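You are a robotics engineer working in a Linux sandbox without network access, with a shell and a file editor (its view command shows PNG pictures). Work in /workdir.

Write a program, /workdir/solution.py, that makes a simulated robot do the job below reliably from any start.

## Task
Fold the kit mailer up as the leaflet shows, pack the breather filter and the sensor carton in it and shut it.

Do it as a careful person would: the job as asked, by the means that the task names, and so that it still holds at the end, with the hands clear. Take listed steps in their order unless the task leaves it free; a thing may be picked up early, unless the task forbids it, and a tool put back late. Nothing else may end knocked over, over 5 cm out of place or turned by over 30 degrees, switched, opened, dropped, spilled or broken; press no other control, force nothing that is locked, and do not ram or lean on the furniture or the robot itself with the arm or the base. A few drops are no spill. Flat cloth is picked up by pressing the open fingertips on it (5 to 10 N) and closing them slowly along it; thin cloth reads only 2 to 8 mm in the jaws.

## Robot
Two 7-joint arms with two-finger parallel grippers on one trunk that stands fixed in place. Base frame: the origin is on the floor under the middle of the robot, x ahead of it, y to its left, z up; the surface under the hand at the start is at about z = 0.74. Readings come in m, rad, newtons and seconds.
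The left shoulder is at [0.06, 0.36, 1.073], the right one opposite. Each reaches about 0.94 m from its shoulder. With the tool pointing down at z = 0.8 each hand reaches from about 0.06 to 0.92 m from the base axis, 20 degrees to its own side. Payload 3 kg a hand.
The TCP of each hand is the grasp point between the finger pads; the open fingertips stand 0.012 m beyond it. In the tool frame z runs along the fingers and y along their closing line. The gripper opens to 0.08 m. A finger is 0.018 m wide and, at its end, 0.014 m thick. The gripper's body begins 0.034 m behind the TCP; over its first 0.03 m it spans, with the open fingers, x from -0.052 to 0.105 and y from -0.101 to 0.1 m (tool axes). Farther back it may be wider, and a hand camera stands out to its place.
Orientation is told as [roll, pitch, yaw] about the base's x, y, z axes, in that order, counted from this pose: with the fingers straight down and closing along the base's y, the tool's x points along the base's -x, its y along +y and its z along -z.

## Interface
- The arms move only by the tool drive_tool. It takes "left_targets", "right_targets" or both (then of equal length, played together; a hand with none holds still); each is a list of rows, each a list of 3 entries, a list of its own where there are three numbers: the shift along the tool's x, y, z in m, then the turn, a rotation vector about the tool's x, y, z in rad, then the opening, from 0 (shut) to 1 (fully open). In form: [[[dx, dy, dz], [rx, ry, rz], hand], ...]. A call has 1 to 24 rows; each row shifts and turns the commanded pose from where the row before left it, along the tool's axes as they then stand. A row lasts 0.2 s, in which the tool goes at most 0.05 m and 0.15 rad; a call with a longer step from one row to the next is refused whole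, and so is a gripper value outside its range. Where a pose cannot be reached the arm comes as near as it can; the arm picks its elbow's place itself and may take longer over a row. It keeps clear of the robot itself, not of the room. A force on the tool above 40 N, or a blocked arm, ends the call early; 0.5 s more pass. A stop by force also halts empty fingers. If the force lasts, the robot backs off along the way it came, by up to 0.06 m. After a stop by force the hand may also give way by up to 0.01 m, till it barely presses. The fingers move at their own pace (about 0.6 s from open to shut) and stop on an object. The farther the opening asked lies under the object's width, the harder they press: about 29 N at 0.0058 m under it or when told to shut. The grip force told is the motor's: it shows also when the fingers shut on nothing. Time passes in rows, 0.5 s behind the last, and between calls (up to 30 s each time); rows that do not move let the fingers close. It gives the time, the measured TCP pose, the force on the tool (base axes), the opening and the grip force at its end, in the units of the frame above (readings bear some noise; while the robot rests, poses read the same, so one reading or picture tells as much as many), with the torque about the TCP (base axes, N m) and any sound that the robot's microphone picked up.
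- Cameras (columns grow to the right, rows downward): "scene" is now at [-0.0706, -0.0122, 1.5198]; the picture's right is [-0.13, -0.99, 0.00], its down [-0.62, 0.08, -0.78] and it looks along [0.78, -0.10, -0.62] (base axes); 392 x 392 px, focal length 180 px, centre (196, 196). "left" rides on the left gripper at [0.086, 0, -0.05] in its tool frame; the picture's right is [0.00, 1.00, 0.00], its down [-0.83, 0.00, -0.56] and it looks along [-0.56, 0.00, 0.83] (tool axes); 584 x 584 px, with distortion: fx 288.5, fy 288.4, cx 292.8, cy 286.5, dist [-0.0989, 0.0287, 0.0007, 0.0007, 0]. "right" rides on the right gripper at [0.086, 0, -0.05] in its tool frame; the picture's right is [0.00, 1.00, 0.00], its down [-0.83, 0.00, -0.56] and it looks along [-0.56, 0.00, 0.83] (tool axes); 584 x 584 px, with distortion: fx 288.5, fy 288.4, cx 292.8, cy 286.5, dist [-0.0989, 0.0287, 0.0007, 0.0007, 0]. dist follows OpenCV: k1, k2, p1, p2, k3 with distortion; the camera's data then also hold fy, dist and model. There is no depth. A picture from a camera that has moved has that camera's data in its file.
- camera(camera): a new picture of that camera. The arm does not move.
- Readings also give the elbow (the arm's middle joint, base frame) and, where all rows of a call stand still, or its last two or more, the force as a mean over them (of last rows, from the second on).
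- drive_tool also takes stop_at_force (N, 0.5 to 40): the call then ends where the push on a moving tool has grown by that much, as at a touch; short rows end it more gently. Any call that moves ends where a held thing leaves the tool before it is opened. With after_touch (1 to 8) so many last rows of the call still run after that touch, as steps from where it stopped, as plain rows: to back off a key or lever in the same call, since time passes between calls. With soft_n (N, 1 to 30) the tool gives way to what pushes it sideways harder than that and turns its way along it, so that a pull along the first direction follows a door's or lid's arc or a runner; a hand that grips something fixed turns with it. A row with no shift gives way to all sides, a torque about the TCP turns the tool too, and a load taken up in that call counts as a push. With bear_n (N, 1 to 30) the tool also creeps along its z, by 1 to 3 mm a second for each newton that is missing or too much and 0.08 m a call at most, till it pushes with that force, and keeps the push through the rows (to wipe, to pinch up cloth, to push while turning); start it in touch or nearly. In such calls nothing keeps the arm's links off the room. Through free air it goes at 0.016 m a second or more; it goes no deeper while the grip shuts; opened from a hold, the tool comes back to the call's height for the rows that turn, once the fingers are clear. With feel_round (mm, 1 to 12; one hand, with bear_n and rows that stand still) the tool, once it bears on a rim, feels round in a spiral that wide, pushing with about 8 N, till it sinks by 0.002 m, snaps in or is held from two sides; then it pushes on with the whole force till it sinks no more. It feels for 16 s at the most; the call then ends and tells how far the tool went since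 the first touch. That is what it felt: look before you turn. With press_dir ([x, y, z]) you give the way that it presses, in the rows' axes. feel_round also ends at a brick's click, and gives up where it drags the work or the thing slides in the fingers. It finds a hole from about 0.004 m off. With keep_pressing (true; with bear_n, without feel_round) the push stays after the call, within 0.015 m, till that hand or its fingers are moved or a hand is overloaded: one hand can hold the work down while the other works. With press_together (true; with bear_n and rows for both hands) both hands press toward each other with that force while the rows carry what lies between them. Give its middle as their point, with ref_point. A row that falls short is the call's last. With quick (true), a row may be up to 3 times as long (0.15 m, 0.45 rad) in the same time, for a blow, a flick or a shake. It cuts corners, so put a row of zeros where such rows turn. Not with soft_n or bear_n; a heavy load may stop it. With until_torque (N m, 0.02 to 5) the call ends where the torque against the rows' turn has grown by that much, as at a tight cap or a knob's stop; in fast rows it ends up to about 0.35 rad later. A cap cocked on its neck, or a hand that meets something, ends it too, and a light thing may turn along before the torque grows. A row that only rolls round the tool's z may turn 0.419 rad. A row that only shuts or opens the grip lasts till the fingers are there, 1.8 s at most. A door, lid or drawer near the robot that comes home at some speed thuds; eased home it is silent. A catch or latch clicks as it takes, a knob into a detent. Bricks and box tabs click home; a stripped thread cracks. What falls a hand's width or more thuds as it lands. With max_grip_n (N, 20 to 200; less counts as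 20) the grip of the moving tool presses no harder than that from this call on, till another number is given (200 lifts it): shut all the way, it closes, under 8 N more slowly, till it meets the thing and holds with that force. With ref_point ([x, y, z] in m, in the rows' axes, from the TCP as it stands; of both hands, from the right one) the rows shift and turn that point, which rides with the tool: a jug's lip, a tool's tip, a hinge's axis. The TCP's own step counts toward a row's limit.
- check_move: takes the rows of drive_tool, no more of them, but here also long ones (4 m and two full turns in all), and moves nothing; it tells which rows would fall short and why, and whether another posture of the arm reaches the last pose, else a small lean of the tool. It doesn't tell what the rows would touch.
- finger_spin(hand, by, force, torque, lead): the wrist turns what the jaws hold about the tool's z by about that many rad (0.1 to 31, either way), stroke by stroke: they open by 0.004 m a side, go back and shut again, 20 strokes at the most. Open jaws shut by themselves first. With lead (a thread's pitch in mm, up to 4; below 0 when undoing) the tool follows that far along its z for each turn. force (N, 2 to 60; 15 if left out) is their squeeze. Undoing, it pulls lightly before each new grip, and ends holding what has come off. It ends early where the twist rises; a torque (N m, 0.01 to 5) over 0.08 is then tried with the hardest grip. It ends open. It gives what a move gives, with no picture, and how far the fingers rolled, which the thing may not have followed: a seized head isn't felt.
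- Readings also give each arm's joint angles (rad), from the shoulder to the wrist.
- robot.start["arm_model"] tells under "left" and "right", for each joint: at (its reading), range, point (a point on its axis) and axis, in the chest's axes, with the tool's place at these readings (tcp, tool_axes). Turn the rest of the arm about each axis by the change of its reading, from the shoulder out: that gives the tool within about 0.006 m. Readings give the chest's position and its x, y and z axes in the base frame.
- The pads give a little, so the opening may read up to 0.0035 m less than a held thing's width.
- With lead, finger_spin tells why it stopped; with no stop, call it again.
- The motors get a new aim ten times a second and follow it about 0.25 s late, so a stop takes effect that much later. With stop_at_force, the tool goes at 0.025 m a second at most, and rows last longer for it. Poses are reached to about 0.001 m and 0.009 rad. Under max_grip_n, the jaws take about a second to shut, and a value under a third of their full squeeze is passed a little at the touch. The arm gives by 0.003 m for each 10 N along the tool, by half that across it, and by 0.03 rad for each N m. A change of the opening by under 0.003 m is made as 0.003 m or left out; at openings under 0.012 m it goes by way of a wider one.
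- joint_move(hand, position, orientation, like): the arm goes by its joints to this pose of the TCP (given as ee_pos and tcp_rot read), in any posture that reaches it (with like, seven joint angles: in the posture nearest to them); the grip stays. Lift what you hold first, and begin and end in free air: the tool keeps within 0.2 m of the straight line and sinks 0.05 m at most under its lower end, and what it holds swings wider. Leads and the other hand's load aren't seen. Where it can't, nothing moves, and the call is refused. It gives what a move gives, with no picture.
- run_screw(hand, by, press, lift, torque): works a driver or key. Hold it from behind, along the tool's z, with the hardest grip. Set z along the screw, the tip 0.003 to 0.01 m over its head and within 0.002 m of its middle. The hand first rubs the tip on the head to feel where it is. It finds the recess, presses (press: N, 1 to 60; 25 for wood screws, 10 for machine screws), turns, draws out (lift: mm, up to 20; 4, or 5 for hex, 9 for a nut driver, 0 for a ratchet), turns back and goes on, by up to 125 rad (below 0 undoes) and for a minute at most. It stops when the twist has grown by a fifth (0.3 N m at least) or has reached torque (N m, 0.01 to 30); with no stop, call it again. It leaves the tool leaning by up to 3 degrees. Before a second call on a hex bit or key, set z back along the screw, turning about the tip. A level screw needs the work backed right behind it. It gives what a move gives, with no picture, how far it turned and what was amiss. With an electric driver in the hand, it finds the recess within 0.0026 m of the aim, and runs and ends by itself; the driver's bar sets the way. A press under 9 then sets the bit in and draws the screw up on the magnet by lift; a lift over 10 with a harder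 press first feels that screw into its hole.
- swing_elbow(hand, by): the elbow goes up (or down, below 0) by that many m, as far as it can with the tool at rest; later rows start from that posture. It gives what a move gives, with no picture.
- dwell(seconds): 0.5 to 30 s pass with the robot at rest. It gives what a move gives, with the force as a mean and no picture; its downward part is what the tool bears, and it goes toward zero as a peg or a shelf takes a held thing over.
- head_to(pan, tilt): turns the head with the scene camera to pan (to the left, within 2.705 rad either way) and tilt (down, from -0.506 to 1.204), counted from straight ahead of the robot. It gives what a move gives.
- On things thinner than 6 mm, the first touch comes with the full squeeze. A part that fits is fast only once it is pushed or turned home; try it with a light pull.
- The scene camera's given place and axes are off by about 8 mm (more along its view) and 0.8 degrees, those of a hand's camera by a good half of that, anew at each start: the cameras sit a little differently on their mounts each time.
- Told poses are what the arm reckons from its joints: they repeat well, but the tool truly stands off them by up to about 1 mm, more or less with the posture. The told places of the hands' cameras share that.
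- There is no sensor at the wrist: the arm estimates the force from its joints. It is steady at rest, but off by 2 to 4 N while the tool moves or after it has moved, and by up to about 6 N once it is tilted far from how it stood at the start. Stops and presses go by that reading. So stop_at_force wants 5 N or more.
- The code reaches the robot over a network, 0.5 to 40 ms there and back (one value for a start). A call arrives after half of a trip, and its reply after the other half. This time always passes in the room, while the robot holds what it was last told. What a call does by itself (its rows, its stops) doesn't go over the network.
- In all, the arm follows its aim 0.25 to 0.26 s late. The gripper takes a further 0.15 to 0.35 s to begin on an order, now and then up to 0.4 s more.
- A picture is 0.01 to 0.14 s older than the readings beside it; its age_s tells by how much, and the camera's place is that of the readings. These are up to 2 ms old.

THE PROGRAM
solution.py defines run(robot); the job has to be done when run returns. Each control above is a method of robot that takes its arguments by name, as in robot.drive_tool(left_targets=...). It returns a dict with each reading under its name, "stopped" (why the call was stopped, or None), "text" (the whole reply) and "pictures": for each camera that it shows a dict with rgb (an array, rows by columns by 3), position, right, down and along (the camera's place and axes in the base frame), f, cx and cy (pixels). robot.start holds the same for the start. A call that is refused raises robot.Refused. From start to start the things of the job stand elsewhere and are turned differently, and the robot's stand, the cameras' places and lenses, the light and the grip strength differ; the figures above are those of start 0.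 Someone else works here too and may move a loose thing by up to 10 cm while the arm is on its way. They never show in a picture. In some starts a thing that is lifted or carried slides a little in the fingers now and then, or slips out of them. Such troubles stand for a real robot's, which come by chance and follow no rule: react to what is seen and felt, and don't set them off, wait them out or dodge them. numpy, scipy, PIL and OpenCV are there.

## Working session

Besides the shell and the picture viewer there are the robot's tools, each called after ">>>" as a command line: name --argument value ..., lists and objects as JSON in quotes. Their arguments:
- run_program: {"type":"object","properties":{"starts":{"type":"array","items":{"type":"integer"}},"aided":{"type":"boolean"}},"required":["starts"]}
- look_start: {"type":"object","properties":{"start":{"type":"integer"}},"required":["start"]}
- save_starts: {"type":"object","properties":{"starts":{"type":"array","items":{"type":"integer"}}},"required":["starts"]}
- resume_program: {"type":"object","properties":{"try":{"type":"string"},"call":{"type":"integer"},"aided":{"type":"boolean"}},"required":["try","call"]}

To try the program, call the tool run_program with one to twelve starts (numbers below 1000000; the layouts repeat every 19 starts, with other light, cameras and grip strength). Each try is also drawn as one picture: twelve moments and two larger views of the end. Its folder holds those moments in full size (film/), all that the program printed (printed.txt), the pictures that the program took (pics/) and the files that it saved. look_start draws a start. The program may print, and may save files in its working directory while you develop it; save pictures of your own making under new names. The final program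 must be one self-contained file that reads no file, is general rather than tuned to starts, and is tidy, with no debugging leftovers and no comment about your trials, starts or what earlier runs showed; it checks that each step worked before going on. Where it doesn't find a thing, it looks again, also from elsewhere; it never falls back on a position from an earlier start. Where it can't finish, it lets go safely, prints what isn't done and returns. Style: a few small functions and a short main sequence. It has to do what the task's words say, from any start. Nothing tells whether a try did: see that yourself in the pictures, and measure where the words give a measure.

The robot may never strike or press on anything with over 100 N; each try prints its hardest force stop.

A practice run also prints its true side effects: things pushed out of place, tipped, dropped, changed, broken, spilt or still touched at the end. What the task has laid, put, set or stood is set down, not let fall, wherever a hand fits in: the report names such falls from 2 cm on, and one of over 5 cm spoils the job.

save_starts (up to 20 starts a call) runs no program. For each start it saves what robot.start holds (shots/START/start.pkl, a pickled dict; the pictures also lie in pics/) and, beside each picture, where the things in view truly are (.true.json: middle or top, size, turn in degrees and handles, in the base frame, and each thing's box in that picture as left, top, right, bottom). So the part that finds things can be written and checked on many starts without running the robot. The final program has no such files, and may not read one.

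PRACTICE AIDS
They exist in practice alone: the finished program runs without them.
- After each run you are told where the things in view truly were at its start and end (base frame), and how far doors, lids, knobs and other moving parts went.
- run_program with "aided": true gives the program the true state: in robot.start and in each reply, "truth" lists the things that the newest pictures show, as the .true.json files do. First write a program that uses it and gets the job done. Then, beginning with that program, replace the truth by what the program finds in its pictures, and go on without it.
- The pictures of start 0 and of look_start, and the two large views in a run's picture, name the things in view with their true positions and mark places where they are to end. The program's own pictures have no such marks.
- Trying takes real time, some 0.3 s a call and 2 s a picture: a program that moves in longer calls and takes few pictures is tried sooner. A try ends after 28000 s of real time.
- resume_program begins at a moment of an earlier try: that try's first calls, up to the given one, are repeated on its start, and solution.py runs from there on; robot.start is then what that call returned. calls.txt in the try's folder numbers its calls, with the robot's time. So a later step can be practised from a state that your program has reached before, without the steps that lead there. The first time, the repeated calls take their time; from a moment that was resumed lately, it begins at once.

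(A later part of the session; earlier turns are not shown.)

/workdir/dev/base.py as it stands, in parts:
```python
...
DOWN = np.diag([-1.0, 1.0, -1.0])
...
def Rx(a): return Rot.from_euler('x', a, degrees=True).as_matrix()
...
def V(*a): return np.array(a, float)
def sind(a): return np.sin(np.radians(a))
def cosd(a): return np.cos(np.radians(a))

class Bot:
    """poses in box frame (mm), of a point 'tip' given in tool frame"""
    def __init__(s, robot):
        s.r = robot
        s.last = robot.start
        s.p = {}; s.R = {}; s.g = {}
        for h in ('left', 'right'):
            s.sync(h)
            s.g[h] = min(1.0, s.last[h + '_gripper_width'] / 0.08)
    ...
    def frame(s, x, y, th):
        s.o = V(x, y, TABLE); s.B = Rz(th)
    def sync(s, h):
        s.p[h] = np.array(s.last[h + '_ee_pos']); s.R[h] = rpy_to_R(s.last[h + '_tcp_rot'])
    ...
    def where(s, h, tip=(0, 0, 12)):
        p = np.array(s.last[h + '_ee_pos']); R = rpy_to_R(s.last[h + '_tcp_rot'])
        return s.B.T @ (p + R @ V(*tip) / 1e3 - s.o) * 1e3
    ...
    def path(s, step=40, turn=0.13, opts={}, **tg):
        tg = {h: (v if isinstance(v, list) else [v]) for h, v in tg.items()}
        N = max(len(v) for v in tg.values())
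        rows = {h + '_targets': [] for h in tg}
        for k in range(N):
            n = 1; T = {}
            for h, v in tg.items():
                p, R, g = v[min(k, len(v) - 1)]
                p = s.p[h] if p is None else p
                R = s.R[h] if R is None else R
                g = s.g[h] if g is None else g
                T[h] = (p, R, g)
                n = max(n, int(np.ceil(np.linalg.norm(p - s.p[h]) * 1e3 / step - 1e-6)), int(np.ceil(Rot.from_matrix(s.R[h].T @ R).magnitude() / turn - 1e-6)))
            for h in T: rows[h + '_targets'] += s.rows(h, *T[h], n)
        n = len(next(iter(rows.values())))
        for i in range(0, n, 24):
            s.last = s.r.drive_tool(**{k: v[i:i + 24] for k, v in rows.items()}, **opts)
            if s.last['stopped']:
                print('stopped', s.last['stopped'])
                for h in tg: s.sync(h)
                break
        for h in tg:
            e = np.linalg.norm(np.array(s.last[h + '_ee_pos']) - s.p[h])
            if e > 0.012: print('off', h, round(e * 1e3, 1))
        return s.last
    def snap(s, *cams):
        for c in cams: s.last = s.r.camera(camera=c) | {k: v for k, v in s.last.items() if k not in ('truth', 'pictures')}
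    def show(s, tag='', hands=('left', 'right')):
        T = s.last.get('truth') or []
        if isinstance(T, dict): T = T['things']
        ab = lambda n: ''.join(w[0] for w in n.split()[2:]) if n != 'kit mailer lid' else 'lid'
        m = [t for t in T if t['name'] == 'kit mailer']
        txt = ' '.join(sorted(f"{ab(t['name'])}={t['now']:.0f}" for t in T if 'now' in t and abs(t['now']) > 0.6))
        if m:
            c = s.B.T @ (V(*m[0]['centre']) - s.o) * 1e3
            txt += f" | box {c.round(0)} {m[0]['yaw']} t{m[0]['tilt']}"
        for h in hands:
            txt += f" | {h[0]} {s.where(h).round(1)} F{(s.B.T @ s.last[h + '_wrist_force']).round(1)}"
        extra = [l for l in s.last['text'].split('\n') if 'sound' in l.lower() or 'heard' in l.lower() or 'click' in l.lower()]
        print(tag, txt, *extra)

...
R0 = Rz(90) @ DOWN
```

```bash
cd /workdir; python3 - <<'EOF'
s=open('dev/base.py').read()
s=s.replace("""            if e > 0.012: print('off', h, round(e * 1e3, 1))""","""            if e > 0.014:
                print('off', h, round(e * 1e3, 1)); s.sync(h)""")
s=s.replace("""        print(tag, txt, *extra)""","""        log(tag, txt, *extra)""")
s=s.replace("class Bot:","""np.set_printoptions(suppress=True)
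def log(*a):
    with open('log.txt', 'a') as f: print(*a, file=f)
class Bot:""").replace("print('off'","log('off'").replace("print('stopped', s","log('stopped', s")
open('dev/base.py','w').write(s)
EOF
cat > dev/e2.py <<'EOF'
def lift(b, h, R, hinge, out, r, half, angles, pre=4.5):
    P = b.pose
    hinge = V(*hinge, 0); out = V(*out, 0); up = V(0, 0, 1)
    at = lambda rr, a, z=0: hinge + out * (rr * cosd(a) + half) + up * (rr * sind(a) + z)
    b.path(**{h: P(at(r + 8, 0, 15), R, 0)})
    b.path(step=3, **{h: P(at(r + 6, 0, 1.5), R)})
    f0 = b.B.T @ b.last[h + '_wrist_force']
    rr = r + 2
    while rr > r - 12:
        rr -= 1.5
        b.path(step=1, **{h: P(at(rr, 0, 1.5), R)})
        f = (b.B.T @ b.last[h + '_wrist_force'] - f0) @ out
        if f > pre: break
    b.show(f'pre {rr - r}')
    b.path(step=1, **{h: P(at(rr, 0, -1.0), R)}); b.show('down', [h])
    for a in angles:
        b.path(step=3, **{h: P(at(rr - 1, a, 0), R)}); b.show(f'a{a}', [h])
    return at
def run(robot):
    b = Bot(robot); b.frame(0.53, 0.05, -2.8)
    P = b.pose
    RR = Rx(15) @ R0
    L = DOWN
    b.path(left=P((-95, 190, 100), L, 0), right=P((-45, -20, 100), RR, 1))
    b.path(right=P((-45, -20, 10), RR, 1))
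    b.snap('scene')
    b.path(step=1, right=P((-45, -20, -1), RR))
    at = lift(b, 'left', L, (-92, 105), (0, 1), 61, 14, (3, 8, 15, 25, 35, 45, 55, 65, 75))
    b.path(step=4, left=P(at(50, 90), L)); b.show('90', ['left'])
    b.path(step=10, left=P((-92, 190, 50), L)); b.show('free', [])
    b.path(left=P((0, 270, 70), L), right=P((0, 30, 30), RR))
    b.path(right=P((0, 30, 10), RR))
    b.path(step=1, right=P((0, 30, -1), RR))
    b.snap('scene')
    at = lift(b, 'left', L, (0, 108), (0, 1), 130, 14, (2, 4, 8, 12, 16, 22, 30, 40), 3.5)
    b.path(step=10, left=P((0, 280, 80), L)); b.show('free', [])
    b.snap('scene')
EOF
cat dev/base.py dev/e2.py > solution.py
```

```text
(no output)
```

>>> run_program --starts '[0]' --aided true

```text
start 0: the program ran to its end; ended at 51 s after 39 calls; force stops 0; side effects: sk box is still touched; picture: runs/011_start0/film.png
truly, at the start (base frame, m): kit mailer middle [0.53, 0.05, 0.741], turned -93.0 degrees; breather filter middle [0.686, 0.25, 0.76], turned 163.0 degrees; kit mailer inside top [0.534, 0.05, 0.743], turned -93.0 degrees; sensor carton middle [0.662, -0.178, 0.754], turned 0.0 degrees; kit mailer right back ear middle [0.62, -0.089, 0.741], turned to 0.0 degrees (shut 90.0, open 0.0); kit mailer right inner wall middle [0.519, -0.159, 0.741], turned to 0.0 degrees (shut 90.0, open 0.0); kit mailer right wall top middle [0.521, -0.124, 0.741], turned to 0.0 degrees (shut 90.0, open 0.0); kit mailer right lid wing middle [0.72, -0.08, 0.741], turned to 0.0 degrees (shut 90.0, open 0.0); kit mailer right outer wall middle [0.523, -0.09, 0.741], turned to 0.0 degrees (shut 90.0, open 0.0); kit mailer left front ear middle [0.44, 0.19, 0.741], turned to -0.0 degrees (shut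 90.0, open 0.0); kit mailer left outer wall middle [0.537, 0.19, 0.741], turned to 0.0 degrees (shut 90.0, open 0.0); kit mailer left wall top middle [0.538, 0.225, 0.741], turned to 0.0 degrees (shut 90.0, open 0.0); kit mailer left inner wall middle [0.54, 0.259, 0.741], turned to 0.0 degrees (shut 90.0, open 0.0); kit mailer back wall middle [0.628, 0.045, 0.741], turned to -0.0 degrees (shut 90.0, open 0.0); kit mailer right front ear middle [0.426, -0.08, 0.741], turned to -0.0 degrees (shut 90.0, open 0.0); kit mailer lid middle [0.724, 0.041, 0.741], turned to -0.0 degrees (shut 90.0, open 0.0)
truly, at the end (base frame, m): kit mailer middle [0.535, 0.054, 0.741], turned -93.0 degrees; breather filter middle [0.686, 0.25, 0.76], turned 163.0 degrees; kit mailer inside top [0.539, 0.054, 0.743], turned -93.0 degrees; sensor carton middle [0.662, -0.178, 0.754], turned 0.0 degrees; kit mailer front wall middle [0.437, 0.059, 0.742], turned to 0.0 degrees (shut 90.0, open 0.0); kit mailer back wall middle [0.633, 0.049, 0.741], turned to -0.0 degrees (shut 90.0, open 0.0); kit mailer left inner wall middle [0.545, 0.263, 0.744], turned to -0.3 degrees (shut 90.0, open 0.0); kit mailer left outer wall middle [0.542, 0.194, 0.742], turned to 1.7 degrees (shut 90.0, open 0.0); kit mailer left wall top middle [0.543, 0.228, 0.743], turned to -0.6 degrees (shut 90.0, open 0.0); kit mailer left front ear middle [0.444, 0.185, 0.762], turned to 42.3 degrees (shut 90.0, open 0.0); kit mailer left back ear middle [0.638, 0.184, 0.742], turned to 0.0 degrees (shut 90.0, open 0.0); kit mailer right outer wall middle [0.528, -0.086, 0.742], turned to 0.0 degrees (shut 90.0, open 0.0); kit mailer right front ear middle [0.432, -0.076, 0.742], turned to 0.0 degrees (shut 90.0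, open 0.0); kit mailer right back ear middle [0.625, -0.086, 0.742], turned to 0.0 degrees (shut 90.0, open 0.0); kit mailer right wall top middle [0.526, -0.121, 0.742], turned to -0.0 degrees (shut 90.0, open 0.0); kit mailer lid middle [0.729, 0.044, 0.741], turned to 0.0 degrees (shut 90.0, open 0.0)
truly, parts that move: kit mailer right back ear turns from 90 (shut) to 0 (open) degrees: 0 at the start, 0 to 0 on the way, 0 at the end; kit mailer right inner wall turns from 90 (shut) to 0 (open) degrees: 0 at the start, 0 to 0 on the way, -0 at the end; kit mailer right wall top turns from 90 (shut) to 0 (open) degrees: 0 at the start, 0 to 0 on the way, -0 at the end; kit mailer right lid wing turns from 90 (shut) to 0 (open) degrees: 0 at the start, 0 to 0 on the way, 0 at the end; kit mailer right outer wall turns from 90 (shut) to 0 (open) degrees: 0 at the start, 0 to 0 on the way, 0 at the end; kit mailer left front ear turns from 90 (shut) to 0 (open) degrees: -0 at the start, -0 to 88.8 on the way, 42.3 at the end; kit mailer left outer wall turns from 90 (shut) to 0 (open) degrees: 0 at the start, 0 to 12.6 on the way, 1.7 at the end; kit mailer left wall top turns from 90 (shut) to 0 (open) degrees: 0 at the start, -0.6 to 9.8 on the way, -0.6 at the end
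```

```bash
cd /workdir; d=$(ls -d runs/* | tail -1); ls $d; cat $d/log.txt
```

```text
calls.txt
film
film.png
log.txt
pics
printed.txt
solution.py
pre -2.5  | box [0. 0. 1.] -93.0 t0 | l [-91.8 179.8   2.4] F[0.3 6.  2.5] | r [-44.2 -20.2   5.3] F[-5.2 -3.2 15.4]
down  | box [0. 0. 1.] -93.0 t0 | l [-91.7 179.8   2.1] F[-1.2  7.2  7.2]
a3 lfe=1 | box [0. 0. 1.] -93.0 t0 | l [-92.3 179.1   3.2] F[0.4 7.3 0.1]
a8 lfe=6 | box [0. 0. 1.] -93.0 t0 | l [-92.  178.4   8.1] F[-1.2  7.8  0.1]
a15 lfe=12 | box [0. 0. 1.] -93.0 t0 | l [-92.2 177.1  15.6] F[1.1 7.3 0.2]
a25 lfe=22 | box [0. 0. 1.] -93.0 t0 | l [-92.2 173.7  25.6] F[-0.7  7.2  1.5]
a35 lfe=32 | box [0. 0. 1.] -93.0 t0 | l [-92.  169.   34.6] F[-0.8  8.2  3.7]
a45 lfe=42 | box [0. 0. 1.] -93.0 t0 | l [-92.2 162.8  42.9] F[-1.6  9.2  6.1]
a55 lfe=53 | box [0. 0. 1.] -93.0 t0 | l [-91.9 153.8  51.1] F[-1.8  6.8  7.1]
a65 lfe=62 | box [0. 0. 1.] -93.0 t0 | l [-91.9 144.8  56.4] F[-4.3  7.4  8.8]
a75 lfe=73 | box [0. 0. 1.] -93.0 t0 | l [-92.  134.3  60.8] F[-3.8  4.2 10. ]
90 lfe=89 | box [0. 0. 1.] -93.0 t0 | l [-92.  117.1  62.5] F[-7.5  0.6 27.4]
free lfe=42 | box [0. 0. 1.] -93.0 t0
pre 0.5 lfe=42 | box [5. 4. 1.] -93.0 t0 | l [ -0.4 255.2   2.5] F[-0.8  4.2 -0.1] | r [ 1.6 30.1  5.1] F[-3.7 -3.2 14.7]
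down lfe=42 | box [5. 4. 1.] -93.0 t0 | l [ -0.2 255.1   2.3] F[-1.   4.5  4.4]
a2 lfe=42 liw=1 lwt=1 | box [5. 4. 1.] -93.0 t0 | l [ -0.2 255.1   6. ] F[0.6 6.  0.3]
a4 lfe=42 liw=2 low=2 lwt=2 | box [5. 4. 1.] -93.0 t0 | l [ -0.1 254.6  10.6] F[ 1.3  5.  -0.2]
a8 lfe=42 liw=5 low=2 lwt=5 | box [5. 4. 1.] -93.0 t0 | l [ -0.2 253.4  18.9] F[0.9 5.6 0. ]
a12 lfe=42 liw=7 low=4 lwt=7 | box [5. 4. 1.] -93.0 t0 | l [ -0.3 251.3  28.3] F[0.8 3.3 0.9]
a16 lfe=42 liw=8 low=8 lwt=8 | box [5. 4. 1.] -93.0 t0 | l [ -0.3 249.2  37.2] F[1.  2.8 0.7]
a22 lfe=42 liw=9 low=13 lwt=10 | box [5. 4. 1.] -93.0 t0 | l [ -0.3 244.2  50.6] F[ 1.3  2.  -0.3]
a30 lfe=42 low=2 | box [5. 4. 1.] -93.0 t0 | l [ -0.6 235.   66.1] F[ 1.  -0.5 -1. ]
a40 lfe=42 low=2 | box [5. 4. 1.] -93.0 t0 | l [ -0.3 221.9  84.4] F[ 0.4 -0.6  0. ]
free lfe=42 low=2 | box [5. 4. 1.] -93.0 t0
```

```bash
cd /workdir; cat > dev/e3.py <<'EOF'
def run(robot):
    b = Bot(robot); b.frame(0.535, 0.054, -2.8)
    P = b.pose
    RR = Rx(15) @ R0
    L = DOWN
    b.snap('scene')
    b.path(right=P((0, 30, 30), RR))
    b.path(right=P((-45, -95, 10), RR))
    b.path(step=1, right=P((-45, -95, -1), RR))
    def away():
        p = b.where('left')
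        b.path(step=10, left=[P((-92, p[1], 75), L), P((-92, 185, 75), L)])
    b.path(left=P((-92, 185, 75), L))
    for y, z, wait in ((119, 40, 0), (119, 40, 10), (100, 40, 0), (80, 40, 0), (75, 28, 0), (75, 18, 0), (75, 10, 0), (75, 10, 10)):
        b.path(step=10, left=P((-92, 185, 25), L))
        b.path(step=6, left=[P((-92, 140, 25), L), P((-92, 119, 40), L), P((-92, y, 40), L), P((-92, y, z), L)]); b.show(f'fold {y} {z} {wait}', ['left'])
        if wait: b.last = robot.dwell(seconds=wait)
        away(); b.show('   free', [])
    b.last = robot.dwell(seconds=30); b.show('   wait', [])
    b.snap('scene')
EOF
cat dev/base.py dev/e3.py > solution.py; tail -2 runs/011_start0/calls.txt
```

```text
38 50.9 s drive_tool
39 50.9 s camera
```

>>> resume_program --try "011_start0" --call 38 --aided true

```text
start 0: the program ran to its end; ended at 190 s after 36 calls; force stops 0; side effects: sk box is still touched; sk box front is still touched; picture: runs/012_start0/film.png
truly, at the start (base frame, m): kit mailer middle [0.53, 0.05, 0.741], turned -93.0 degrees; breather filter middle [0.686, 0.25, 0.76], turned 163.0 degrees; kit mailer inside top [0.534, 0.05, 0.743], turned -93.0 degrees; sensor carton middle [0.662, -0.178, 0.754], turned 0.0 degrees; kit mailer right back ear middle [0.62, -0.089, 0.741], turned to 0.0 degrees (shut 90.0, open 0.0); kit mailer right inner wall middle [0.519, -0.159, 0.741], turned to 0.0 degrees (shut 90.0, open 0.0); kit mailer right wall top middle [0.521, -0.124, 0.741], turned to 0.0 degrees (shut 90.0, open 0.0); kit mailer right lid wing middle [0.72, -0.08, 0.741], turned to 0.0 degrees (shut 90.0, open 0.0); kit mailer right outer wall middle [0.523, -0.09, 0.741], turned to 0.0 degrees (shut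 90.0, open 0.0); kit mailer left front ear middle [0.44, 0.19, 0.741], turned to -0.0 degrees (shut 90.0, open 0.0); kit mailer left outer wall middle [0.537, 0.19, 0.741], turned to 0.0 degrees (shut 90.0, open 0.0); kit mailer left wall top middle [0.538, 0.225, 0.741], turned to 0.0 degrees (shut 90.0, open 0.0); kit mailer left inner wall middle [0.54, 0.259, 0.741], turned to 0.0 degrees (shut 90.0, open 0.0); kit mailer back wall middle [0.628, 0.045, 0.741], turned to -0.0 degrees (shut 90.0, open 0.0); kit mailer right front ear middle [0.426, -0.08, 0.741], turned to -0.0 degrees (shut 90.0, open 0.0); kit mailer lid middle [0.724, 0.041, 0.741], turned to -0.0 degrees (shut 90.0, open 0.0)
truly, at the end (base frame, m): kit mailer middle [0.53, 0.045, 0.742], turned -91.0 degrees; breather filter middle [0.686, 0.25, 0.76], turned 163.0 degrees; kit mailer inside top [0.534, 0.044, 0.743], turned -91.0 degrees; sensor carton middle [0.662, -0.178, 0.754], turned 0.0 degrees; kit mailer right outer wall middle [0.527, -0.095, 0.741], turned to 0.0 degrees (shut 90.0, open 0.0); kit mailer right front ear middle [0.43, -0.088, 0.742], turned to 0.2 degrees (shut 90.0, open 0.0); kit mailer right wall top middle [0.526, -0.13, 0.742], turned to -0.0 degrees (shut 90.0, open 0.0); kit mailer front wall middle [0.432, 0.047, 0.741], turned to -0.0 degrees (shut 90.0, open 0.0); kit mailer left front ear middle [0.435, 0.146, 0.771], turned to 100.7 degrees (shut 90.0, open 0.0); kit mailer left inner wall middle [0.535, 0.254, 0.744], turned to -0.3 degrees (shut 90.0, open 0.0); kit mailer left wall top middle [0.534, 0.219, 0.744], turned to -0.6 degrees (shut 90.0, open 0.0); kit mailer right inner wall middle [0.525, -0.165, 0.742], turned to -0.0 degrees (shut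 90.0, open 0.0); kit mailer left outer wall middle [0.533, 0.185, 0.743], turned to 1.9 degrees (shut 90.0, open 0.0); kit mailer right back ear middle [0.623, -0.092, 0.742], turned to 0.0 degrees (shut 90.0, open 0.0); kit mailer back wall middle [0.628, 0.042, 0.742], turned to -0.0 degrees (shut 90.0, open 0.0); kit mailer left back ear middle [0.63, 0.177, 0.742], turned to -0.0 degrees (shut 90.0, open 0.0)
truly, parts that move: kit mailer right back ear turns from 90 (shut) to 0 (open) degrees: 0 at the start, 0 to 0 on the way, 0 at the end; kit mailer right inner wall turns from 90 (shut) to 0 (open) degrees: 0 at the start, 0 to 0 on the way, -0 at the end; kit mailer right wall top turns from 90 (shut) to 0 (open) degrees: 0 at the start, 0 to 0 on the way, -0 at the end; kit mailer right lid wing turns from 90 (shut) to 0 (open) degrees: 0 at the start, 0 to 0 on the way, 0 at the end; kit mailer right outer wall turns from 90 (shut) to 0 (open) degrees: 0 at the start, 0 to 0 on the way, 0 at the end; kit mailer left front ear turns from 90 (shut) to 0 (open) degrees: -0 at the start, -0 to 169.9 on the way, 100.7 at the end; kit mailer left outer wall turns from 90 (shut) to 0 (open) degrees: 0 at the start, 0 to 12.6 on the way, 1.9 at the end; kit mailer left wall top turns from 90 (shut) to 0 (open) degrees: 0 at the start, -0.6 to 9.8 on the way, -0.6 at the end
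```

```bash
cd /workdir; d=$(ls -d runs/* | tail -1); cat $d/log.txt
```

```text
fold 119 40 0 lfe=79 low=2 | box [ -6. -10.   1.] -92.0 t0 | l [-90.4 119.6  44.7] F[-3.6  3.7 14.5]
   free lfe=42 low=2 | box [ -6. -10.   2.] -92.0 t0
fold 119 40 10 lfe=84 low=2 | box [ -6. -10.   2.] -92.0 t0 | l [-91.1 118.9  39.3] F[ 0.3 -0.1  0.1]
   free lfe=46 low=2 | box [ -6. -10.   2.] -91.0 t0
fold 100 40 0 lfe=101 low=2 | box [ -6. -10.   2.] -91.0 t0 | l [-90.8 100.8  39. ] F[0.2 1.  0.1]
   free lfe=52 low=2 | box [ -5. -10.   2.] -91.0 t0
fold 80 40 0 lfe=126 low=2 | box [ -5. -10.   2.] -91.0 t0 | l [-91.2  80.7  38.6] F[ 0.2 -0.3 -0.7]
   free lfe=64 low=2 | box [ -5. -10.   2.] -91.0 t0
fold 75 28 0 lfe=143 low=2 | box [ -5. -10.   2.] -91.0 t0 | l [-91.1  76.   26. ] F[-0.6 -0.  -0.4]
   free lfe=71 low=2 | box [ -5. -10.   2.] -91.0 t0
fold 75 18 0 lfe=157 low=2 | box [ -5. -10.   2.] -91.0 t0 | l [-92.2  76.5  16. ] F[1.6 0.1 0.1]
   free lfe=83 low=2 | box [ -5. -10.   2.] -91.0 t0
fold 75 10 0 lfe=170 low=2 | box [-5. -9.  2.] -91.0 t0 | l [-90.8  76.3   8.8] F[ 1.5 -1.4 -0.1]
   free lfe=89 low=2 | box [-5. -9.  2.] -91.0 t0
fold 75 10 10 lfe=169 low=2 | box [-5. -9.  2.] -91.0 t0 | l [-91.4  76.8   9.2] F[ 1.2 -0.4  1. ]
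   free lfe=101 low=2 | box [-5. -9.  2.] -91.0 t0
   wait lfe=101 low=2 | box [-5. -9.  2.] -91.0 t0
```

```bash
cd /workdir; cat > dev/e3.py <<'EOF'
def run(robot):
    b = Bot(robot); b.frame(0.535, 0.054, -2.8)
    P = b.pose
    RR = Rx(15) @ R0
    L = DOWN
    b.snap('scene')
    b.path(right=P((0, 30, 30), RR))
    b.path(right=P((-25, -95, 10), RR))
    b.path(step=1, right=P((-25, -95, -1), RR))
    def away():
        p = b.where('left')
        b.path(step=15, left=[P((-92, p[1], 75), L), P((-92, 185, 75), L)])
    b.path(left=P((-92, 185, 75), L))
    def fold(y, z, wait):
        b.path(step=15, left=P((-92, 185, 25), L))
        b.path(step=10, left=[P((-92, 140, 25), L), P((-92, 119, 40), L), P((-92, y, 40), L), P((-92, y, z), L)]); b.show(f'fold {y} {z} {wait}', [])
        if wait: b.last = robot.dwell(seconds=wait)
        away(); b.show('   free', [])
    for w in (0, 5, 10, 30): fold(85, 40, w)
    for w in (0, 10):
        b.path(step=15, left=[P((-92, 70, 75), L), P((-92, 70, 40), L), P((-92, 120, 40), L), P((-92, 140, 30), L), P((-92, 150, 6), L)]); b.show('flat', [])
        if w: b.last = robot.dwell(seconds=w)
        b.path(step=15, left=[P((-92, 140, 30), L), P((-92, 140, 75), L)]); b.show('   free', [])
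    b.path(left=P((-92, 185, 75), L))
    b.path(step=15, left=P((-92, 185, 5), L))
    b.path(step=5, left=P((-92, 165, 10), L))
    fold(85, 40, 0)
EOF
cat dev/base.py dev/e3.py > solution.py
```

```text
(no output)
```

>>> resume_program --try "011_start0" --call 38 --aided true

```text
start 0: the program ran to its end; ended at 164 s after 31 calls; force stops 0; side effects: sk box is still touched; sk box front is still touched; picture: runs/013_start0/film.png
truly, at the start (base frame, m): kit mailer middle [0.53, 0.05, 0.741], turned -93.0 degrees; breather filter middle [0.686, 0.25, 0.76], turned 163.0 degrees; kit mailer inside top [0.534, 0.05, 0.743], turned -93.0 degrees; sensor carton middle [0.662, -0.178, 0.754], turned 0.0 degrees; kit mailer right back ear middle [0.62, -0.089, 0.741], turned to 0.0 degrees (shut 90.0, open 0.0); kit mailer right inner wall middle [0.519, -0.159, 0.741], turned to 0.0 degrees (shut 90.0, open 0.0); kit mailer right wall top middle [0.521, -0.124, 0.741], turned to 0.0 degrees (shut 90.0, open 0.0); kit mailer right lid wing middle [0.72, -0.08, 0.741], turned to 0.0 degrees (shut 90.0, open 0.0); kit mailer right outer wall middle [0.523, -0.09, 0.741], turned to 0.0 degrees (shut 90.0, open 0.0); kit mailer left front ear middle [0.44, 0.19, 0.741], turned to -0.0 degrees (shut 90.0, open 0.0); kit mailer left outer wall middle [0.537, 0.19, 0.741], turned to 0.0 degrees (shut 90.0, open 0.0); kit mailer left wall top middle [0.538, 0.225, 0.741], turned to 0.0 degrees (shut 90.0, open 0.0); kit mailer left inner wall middle [0.54, 0.259, 0.741], turned to 0.0 degrees (shut 90.0, open 0.0); kit mailer back wall middle [0.628, 0.045, 0.741], turned to -0.0 degrees (shut 90.0, open 0.0); kit mailer right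 front ear middle [0.426, -0.08, 0.741], turned to -0.0 degrees (shut 90.0, open 0.0); kit mailer lid middle [0.724, 0.041, 0.741], turned to -0.0 degrees (shut 90.0, open 0.0)
truly, at the end (base frame, m): kit mailer middle [0.532, 0.042, 0.741], turned -91.0 degrees; breather filter middle [0.686, 0.25, 0.76], turned 163.0 degrees; kit mailer inside top [0.536, 0.042, 0.743], turned -91.0 degrees; kit mailer right outer wall middle [0.529, -0.098, 0.742], turned to 0.0 degrees (shut 90.0, open 0.0); kit mailer right front ear middle [0.432, -0.091, 0.742], turned to 0.0 degrees (shut 90.0, open 0.0); kit mailer right wall top middle [0.528, -0.133, 0.742], turned to -0.0 degrees (shut 90.0, open 0.0); kit mailer left front ear middle [0.438, 0.177, 0.751], turned to 19.3 degrees (shut 90.0, open 0.0); kit mailer front wall middle [0.434, 0.044, 0.741], turned to 0.0 degrees (shut 90.0, open 0.0); kit mailer left inner wall middle [0.536, 0.251, 0.744], turned to -0.3 degrees (shut 90.0, open 0.0); kit mailer left wall top middle [0.536, 0.217, 0.744], turned to -0.6 degrees (shut 90.0, open 0.0); kit mailer right inner wall middle [0.528, -0.167, 0.742], turned to -0.0 degrees (shut 90.0, open 0.0); kit mailer right back ear middle [0.626, -0.095, 0.742], turned to 0.0 degrees (shut 90.0, open 0.0); kit mailer left outer wall middle [0.535, 0.182, 0.743], turned to 1.9 degrees (shut 90.0, open 0.0); kit mailer back wall middle [0.63, 0.04, 0.742], turned to -0.0 degrees (shut 90.0, open 0.0); kit mailer left back ear middle [0.631, 0.175, 0.742], turned to 0.0 degrees (shut 90.0, open 0.0); kit mailer right lid wing middle [0.725, -0.082, 0.742], turned to 0.0 degrees (shut 90.0, open 0.0)
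truly, parts that move: kit mailer right back ear turns from 90 (shut) to 0 (open) degrees: 0 at the start, 0 to 0 on the way, 0 at the end; kit mailer right inner wall turns from 90 (shut) to 0 (open) degrees: 0 at the start, 0 to 0 on the way, -0 at the end; kit mailer right wall top turns from 90 (shut) to 0 (open) degrees: 0 at the start, 0 to 0 on the way, -0 at the end; kit mailer right lid wing turns from 90 (shut) to 0 (open) degrees: 0 at the start, 0 to 0 on the way, 0 at the end; kit mailer right outer wall turns from 90 (shut) to 0 (open) degrees: 0 at the start, 0 to 0 on the way, 0 at the end; kit mailer left front ear turns from 90 (shut) to 0 (open) degrees: -0 at the start, -0 to 118.7 on the way, 19.3 at the end; kit mailer left outer wall turns from 90 (shut) to 0 (open) degrees: 0 at the start, 0 to 1.9 on the way, 1.9 at the end; kit mailer left wall top turns from 90 (shut) to 0 (open) degrees: 0 at the start, -0.6 to 0 on the way, -0.6 at the end
```

```bash
cd /workdir; d=$(ls -d runs/* | tail -1); cat $d/log.txt
```

```text
fold 85 40 0 lfe=119 low=2 | box [ -3. -12.   1.] -91.0 t0
   free lfe=60 low=2 | box [ -3. -12.   1.] -91.0 t0
fold 85 40 5 lfe=118 low=2 | box [ -3. -12.   1.] -91.0 t0
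   free lfe=68 low=2 | box [ -3. -12.   1.] -91.0 t0
fold 85 40 10 lfe=118 low=2 | box [ -3. -12.   1.] -91.0 t0
   free lfe=69 low=2 | box [ -3. -12.   1.] -91.0 t0
fold 85 40 30 lfe=118 low=2 | box [ -3. -12.   1.] -91.0 t0
   free lfe=69 low=2 | box [ -2. -12.   1.] -91.0 t0
flat lfe=2 low=2 | box [ -2. -12.   1.] -91.0 t0
   free lfe=24 low=2 | box [ -2. -12.   1.] -91.0 t0
flat lfe=2 low=2 | box [ -2. -12.   1.] -91.0 t0
   free lfe=19 low=2 | box [ -2. -12.   1.] -91.0 t0
fold 85 40 0 lfe=19 low=2 | box [ -2. -12.   1.] -91.0 t0
   free lfe=19 low=2 | box [ -2. -12.   1.] -91.0 t0
```

```bash
cd /workdir; cat > dev/base.py <<'EOF'
import numpy as np, cv2
from scipy.spatial.transform import Rotation as Rot

DOWN = np.diag([-1.0, 1.0, -1.0])
TABLE = 740.0
def Rx(a): return Rot.from_euler('x', a, degrees=True).as_matrix()
def Ry(a): return Rot.from_euler('y', a, degrees=True).as_matrix()
def Rz(a): return Rot.from_euler('z', a, degrees=True).as_matrix()
def rpy_to_R(rpy): return Rot.from_euler('xyz', rpy).as_matrix() @ DOWN
def V(*a): return np.array(a, float)
def sind(a): return np.sin(np.radians(a))
def cosd(a): return np.cos(np.radians(a))
UP = V(0, 0, 1)
np.set_printoptions(suppress=True)
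def log(*a):
    with open('log.txt', 'a') as f: print(*a, file=f)

def P(p, R, g=None, tip=(0, 0, 12)):
    """pose with the tool point tip at p (mm, work frame); g opening in mm"""
    return (V(*p) - R @ V(*tip), R, g)

class Bot:
    def __init__(s, robot):
        s.r = robot
        s.last = robot.start
        s.p = {}; s.R = {}; s.g = {}
        s.n = 0
        for h in ('left', 'right'):
            s.sync(h)
            s.g[h] = min(80, s.last[h + '_gripper_width'] * 1e3)
            if s.last[h + '_gripper_force'] > 10: s.g[h] = 0
        s.o = V(0, 0, TABLE); s.B = np.eye(3)
    def call(s, name, **kw):
        s.n += 1
        r = getattr(s.r, name)(**kw)
        s.last = {**s.last, **r}
        return r
    def frame(s, x, y, th):
        s.o = V(x, y, TABLE); s.B = Rz(th); s.th = th
    def sync(s, h):
        s.p[h] = np.array(s.last[h + '_ee_pos']) * 1e3; s.R[h] = rpy_to_R(s.last[h + '_tcp_rot'])
    def where(s, h, tip=(0, 0, 12)):
        p = np.array(s.last[h + '_ee_pos']) * 1e3; R = rpy_to_R(s.last[h + '_tcp_rot'])
        return s.B.T @ (p + R @ V(*tip) - s.o)
    def cmd(s, h):
        return s.B.T @ (s.p[h] - s.o), s.B.T @ s.R[h], s.g[h]
    def force(s, h): return s.B.T @ s.last[h + '_wrist_force']
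    def shift(s, h, d, g=None):
        p, R, _ = s.cmd(h); return (p + V(*d), R, g)
    def rows(s, h, p, R, g, n):
        out = []
        p0, R0 = s.p[h], s.R[h]
        rv = Rot.from_matrix(R0.T @ R).as_rotvec() / n
        Rk = R0
        for k in range(n):
            out.append([(Rk.T @ (p - p0) / n / 1e3).tolist(), rv.tolist(), g / 80])
            Rk = Rk @ Rot.from_rotvec(rv).as_matrix()
        s.p[h], s.R[h], s.g[h] = p, R, g
        return out
    def path(s, step=40, turn=0.13, opts={}, **tg):
        tg = {h: (v if isinstance(v, list) else [v]) for h, v in tg.items()}
        N = max(len(v) for v in tg.values())
        rows = {h + '_targets': [] for h in tg}
        for k in range(N):
            n = 1; T = {}
            for h, v in tg.items():
                p, R, g = v[min(k, len(v) - 1)]
                p, R = s.o + s.B @ p, s.B @ R
                g = s.g[h] if g is None else g
                T[h] = (p, R, g)
                n = max(n, int(np.ceil(np.linalg.norm(p - s.p[h]) / step - 1e-6)), int(np.ceil(Rot.from_matrix(s.R[h].T @ R).magnitude() / turn - 1e-6)))
            for h in T: rows[h + '_targets'] += s.rows(h, *T[h], n)
        n = len(next(iter(rows.values())))
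        for i in range(0, n, 24):
            s.call('drive_tool', **{k: v[i:i + 24] for k, v in rows.items()}, **opts)
            notes = [l for l in s.last['text'].split('\n') if not l.startswith(('left_', 'right_', 'clock', 'chest', 'head', 'left joints', 'right joints'))]
            if notes: log('   !', *notes)
            if s.last['stopped']:
                for h in s.p: s.sync(h)
                return False
        for h in tg:
            e = np.linalg.norm(np.array(s.last[h + '_ee_pos']) * 1e3 - s.p[h])
            if e > 14:
                log('off', h, round(e, 1)); s.sync(h)
        return True
    def grip(s, h, g, **opts):
        p, R, _ = s.cmd(h); s.path(opts=opts, **{h: (p, R, g)})
    def wait(s, t): s.call('dwell', seconds=t)
    def snap(s, *cams):
        for c in cams: s.call('camera', camera=c)
    def things(s):
        T = s.last.get('truth') or []
        if isinstance(T, dict): T = T['things']
        return {t['name']: t for t in T}
    def locate(s):
        T = s.things(); m = T['kit mailer']; th = m['yaw'] + 90
        L = []
        for n, t in T.items():
            k = {'left outer wall': (0, 108.2), 'right outer wall': (0, -108.2), 'back wall': (66.4, 0), 'front wall': (-66.4, 0)}.get(n[11:])
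            if k: L.append((V(*k), V(*t['pivot'][:2]) * 1e3))
        L.append((V(0, 0), V(*m['centre'][:2]) * 1e3))
        A = np.array([a for a, _ in L]); W = np.array([w for _, w in L])
        if len(L) > 2:
            a = A - A.mean(0); w = W - W.mean(0)
            th = np.degrees(np.arctan2((a[:, 0] * w[:, 1] - a[:, 1] * w[:, 0]).sum(), (a * w).sum()))
        c = W.mean(0) - Rz(th)[:2, :2] @ A.mean(0)
        s.frame(*c, th); log('located', c.round(1), round(th, 1))
    def show(s, tag='', hands=('left', 'right')):
        T = s.things()
        ab = lambda n: ''.join(w[0] for w in n.split()[2:]) if n != 'kit mailer lid' else 'lid'
        txt = ' '.join(sorted(f"{ab(n)}={t['now']:.0f}" for n, t in T.items() if 'now' in t and abs(t['now']) > 1.5))
        if 'kit mailer' in T:
            m = T['kit mailer']
            c = s.B.T @ (V(*m['centre']) * 1e3 - s.o)
            txt += f" | {c.round(0)} {m['yaw'] + 90 - s.th:.0f} t{m['tilt']}"
        for h in hands:
            txt += f" | {h[0]} {s.where(h).round(1)} F{s.force(h).round(0)}"
        log(f'{s.n}/{s.last["clock"]:.0f}s', tag, txt)

L0 = Rz(-90) @ DOWN
R0 = Rz(90) @ DOWN
EOF
cat > dev/steps.py <<'EOF'
def hold(b, h, x, y, R, g, force=18, zc=3.0):
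    """press with the lowest corner of the fingers"""
    low = min((R @ V(sx * 9, sy * (g / 2 + 14), 0))[2] for sx in (-1, 1) for sy in (-1, 1))
    b.path(**{h: [P((x, y, 70), R, g), P((x, y, zc + 5 - low), R)]})
    b.path(step=3, **{h: P((x, y, zc - low - 0.38 * force), R)})

def lift_off(b, h, dz=60):
    b.path(step=15, **{h: b.shift(h, (0, 0, dz))})

def edge_lift(b, h, R, g, tip, hinge, out, r, top, pre=6.0):
    hinge = V(*hinge, 1.5); out = V(*out, 0)
    at = lambda rr, a, dz=0: P(hinge + out * rr * cosd(a) + UP * (rr * sind(a) + dz), R, g, tip)
    b.path(**{h: [at(r + 10, 0, 60), at(r + 10, 0, 8)]})
    b.path(step=3, **{h: at(r + 5, 0, -0.3)})
    f0 = b.force(h)
    rr = r + 2
    while rr > r - 12:
        rr -= 1.5
        b.path(step=1.5, **{h: at(rr, 0, -0.3)})
        if (b.force(h) - f0) @ out > pre: break
    b.show(f'pre {rr - r}')
    for a0 in range(0, top, 15):
        b.path(step=4, **{h: [at(rr - 1, a, -0.3) for a in np.arange(a0 + 3, a0 + 16, 3)]}); b.show(f'a{a0 + 15}', [h])
    return at
EOF
cat > dev/e4.py <<'EOF'
def run(robot):
    b = Bot(robot); b.snap('scene'); b.locate()
    b.path(left=P((200, 250, 200), L0, 0), right=P((0, -100, 150), R0, 80))
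    hold(b, 'right', 30, 0, R0, 80, 10)
    b.frame(470, 20, 0)
    b.path(step=8, right=P((30, 0, -0.8), R0)); b.show('dragged')
    lift_off(b, 'right'); b.snap('scene'); b.locate()
    hold(b, 'right', -35, -50, Ry(-15) @ DOWN, 80, 20)
    b.snap('scene'); b.show('held')
    R = Ry(4) @ L0
    at = edge_lift(b, 'left', R, 70, (0, 35, 12), (259, 10), (1, 0), 56.5, 75)
    b.snap('scene', 'left')
EOF
cat dev/base.py dev/steps.py dev/e4.py > solution.py
```

```text
(no output)
```

>>> run_program --starts '[0]' --aided true

```text
start 0: the program ran to its end; ended at 34 s after 29 calls; force stops 0; side effects: sk box is still touched; picture: runs/014_start0/film.png
truly, at the start (base frame, m): kit mailer middle [0.53, 0.05, 0.741], turned -93.0 degrees; breather filter middle [0.686, 0.25, 0.76], turned 163.0 degrees; kit mailer inside top [0.534, 0.05, 0.743], turned -93.0 degrees; sensor carton middle [0.662, -0.178, 0.754], turned 0.0 degrees; kit mailer right back ear middle [0.62, -0.089, 0.741], turned to 0.0 degrees (shut 90.0, open 0.0); kit mailer right inner wall middle [0.519, -0.159, 0.741], turned to 0.0 degrees (shut 90.0, open 0.0); kit mailer right wall top middle [0.521, -0.124, 0.741], turned to 0.0 degrees (shut 90.0, open 0.0); kit mailer right lid wing middle [0.72, -0.08, 0.741], turned to 0.0 degrees (shut 90.0, open 0.0); kit mailer right outer wall middle [0.523, -0.09, 0.741], turned to 0.0 degrees (shut 90.0, open 0.0); kit mailer left front ear middle [0.44, 0.19, 0.741], turned to -0.0 degrees (shut 90.0, open 0.0); kit mailer left outer wall middle [0.537, 0.19, 0.741], turned to 0.0 degrees (shut 90.0, open 0.0); kit mailer left wall top middle [0.538, 0.225, 0.741], turned to 0.0 degrees (shut 90.0, open 0.0);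 kit mailer left inner wall middle [0.54, 0.259, 0.741], turned to 0.0 degrees (shut 90.0, open 0.0); kit mailer back wall middle [0.628, 0.045, 0.741], turned to -0.0 degrees (shut 90.0, open 0.0); kit mailer right front ear middle [0.426, -0.08, 0.741], turned to -0.0 degrees (shut 90.0, open 0.0); kit mailer lid middle [0.724, 0.041, 0.741], turned to -0.0 degrees (shut 90.0, open 0.0)
truly, at the end (base frame, m): kit mailer middle [0.489, 0.03, 0.741], turned -91.0 degrees; breather filter middle [0.686, 0.25, 0.76], turned 163.0 degrees; kit mailer inside top [0.493, 0.03, 0.743], turned -91.0 degrees; sensor carton middle [0.662, -0.178, 0.754], turned 0.0 degrees; kit mailer lid middle [0.683, 0.026, 0.742], turned to 0.0 degrees (shut 90.0, open 0.0); kit mailer tuck flap middle [0.776, 0.024, 0.742], turned to -0.0 degrees (shut 90.0, open 0.0); kit mailer front wall middle [0.391, 0.032, 0.742], turned to 0.0 degrees (shut 90.0, open 0.0); kit mailer right outer wall middle [0.486, -0.11, 0.742], turned to 0.0 degrees (shut 90.0, open 0.0); kit mailer right front ear middle [0.39, -0.103, 0.742], turned to 0.0 degrees (shut 90.0, open 0.0); kit mailer left lid wing middle [0.687, 0.146, 0.742], turned to 0.0 degrees (shut 90.0, open 0.0); kit mailer right wall top middle [0.485, -0.145, 0.742], turned to 0.0 degrees (shut 90.0, open 0.0); kit mailer back wall middle [0.587, 0.028, 0.741], turned to -0.0 degrees (shut 90.0, open 0.0); kit mailer right lid wing middle [0.683, -0.095, 0.742], turned to 0.0 degrees (shut 90.0, open 0.0); kit mailer right back ear middle [0.583, -0.107, 0.742], turned to 0.0 degrees (shut 90.0, open 0.0); kit mailer right inner wall middle [0.485, -0.179, 0.742], turned to 0.0 degrees (shut 90.0, open 0.0); kit mailer left back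 ear middle [0.588, 0.162, 0.742], turned to 0.0 degrees (shut 90.0, open 0.0)
truly, parts that move: kit mailer right back ear turns from 90 (shut) to 0 (open) degrees: 0 at the start, 0 to 0 on the way, 0 at the end; kit mailer right inner wall turns from 90 (shut) to 0 (open) degrees: 0 at the start, 0 to 0 on the way, 0 at the end; kit mailer right wall top turns from 90 (shut) to 0 (open) degrees: 0 at the start, 0 to 0 on the way, 0 at the end; kit mailer right lid wing turns from 90 (shut) to 0 (open) degrees: 0 at the start, 0 to 0 on the way, 0 at the end; kit mailer right outer wall turns from 90 (shut) to 0 (open) degrees: 0 at the start, 0 to 0 on the way, 0 at the end; kit mailer left front ear turns from 90 (shut) to 0 (open) degrees: -0 at the start, -0 to -0 on the way, 0 at the end; kit mailer left outer wall turns from 90 (shut) to 0 (open) degrees: 0 at the start, 0 to 0 on the way, 0 at the end; kit mailer left wall top turns from 90 (shut) to 0 (open) degrees: 0 at the start, 0 to 0 on the way, 0 at the end
```

```bash
cd /workdir; d=$(ls -d runs/* | tail -1); cat $d/log.txt
```

```text
located [529.7  50.1] -2.9
5/8s dragged  | [19. 10.  1.] -1 t0 | l [271.5 270.3 199.7] F[ 0. -0.  1.] | r [31.7  2.   3.4] F[2. 2. 7.]
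located [488.8  29.4] -1.1
10/15s held  | [ 0. -0.  1.] 0 t0 | l [247.4 265.6 200. ] F[-0. -1. -1.] | r [-34.9 -49.6   5.3] F[-4. -4. 19.]
22/26s pre -13.0  | [0. 1. 1.] 0 t0 | l [267.   11.    6.4] F[ 3. -0.  2.] | r [-34.8 -49.5   5.3] F[-4. -4. 19.]
23/28s a15  | [0. 1. 1.] 0 t0 | l [263.7  10.8  16.3] F[-1. -1. -0.]
24/29s a30  | [0. 1. 1.] 0 t0 | l [260.   10.8  27.2] F[-1. -0. -0.]
25/31s a45  | [0. 1. 1.] 0 t0 | l [252.8  11.4  36.1] F[ 0. -1. -1.]
26/32s a60  | [0. 1. 1.] 0 t0 | l [244.5  11.   42.7] F[ 0. -1. -1.]
27/34s a75  | [0. 1. 1.] 0 t0 | l [233.9  11.   46. ] F[-0.  0. -0.]
```

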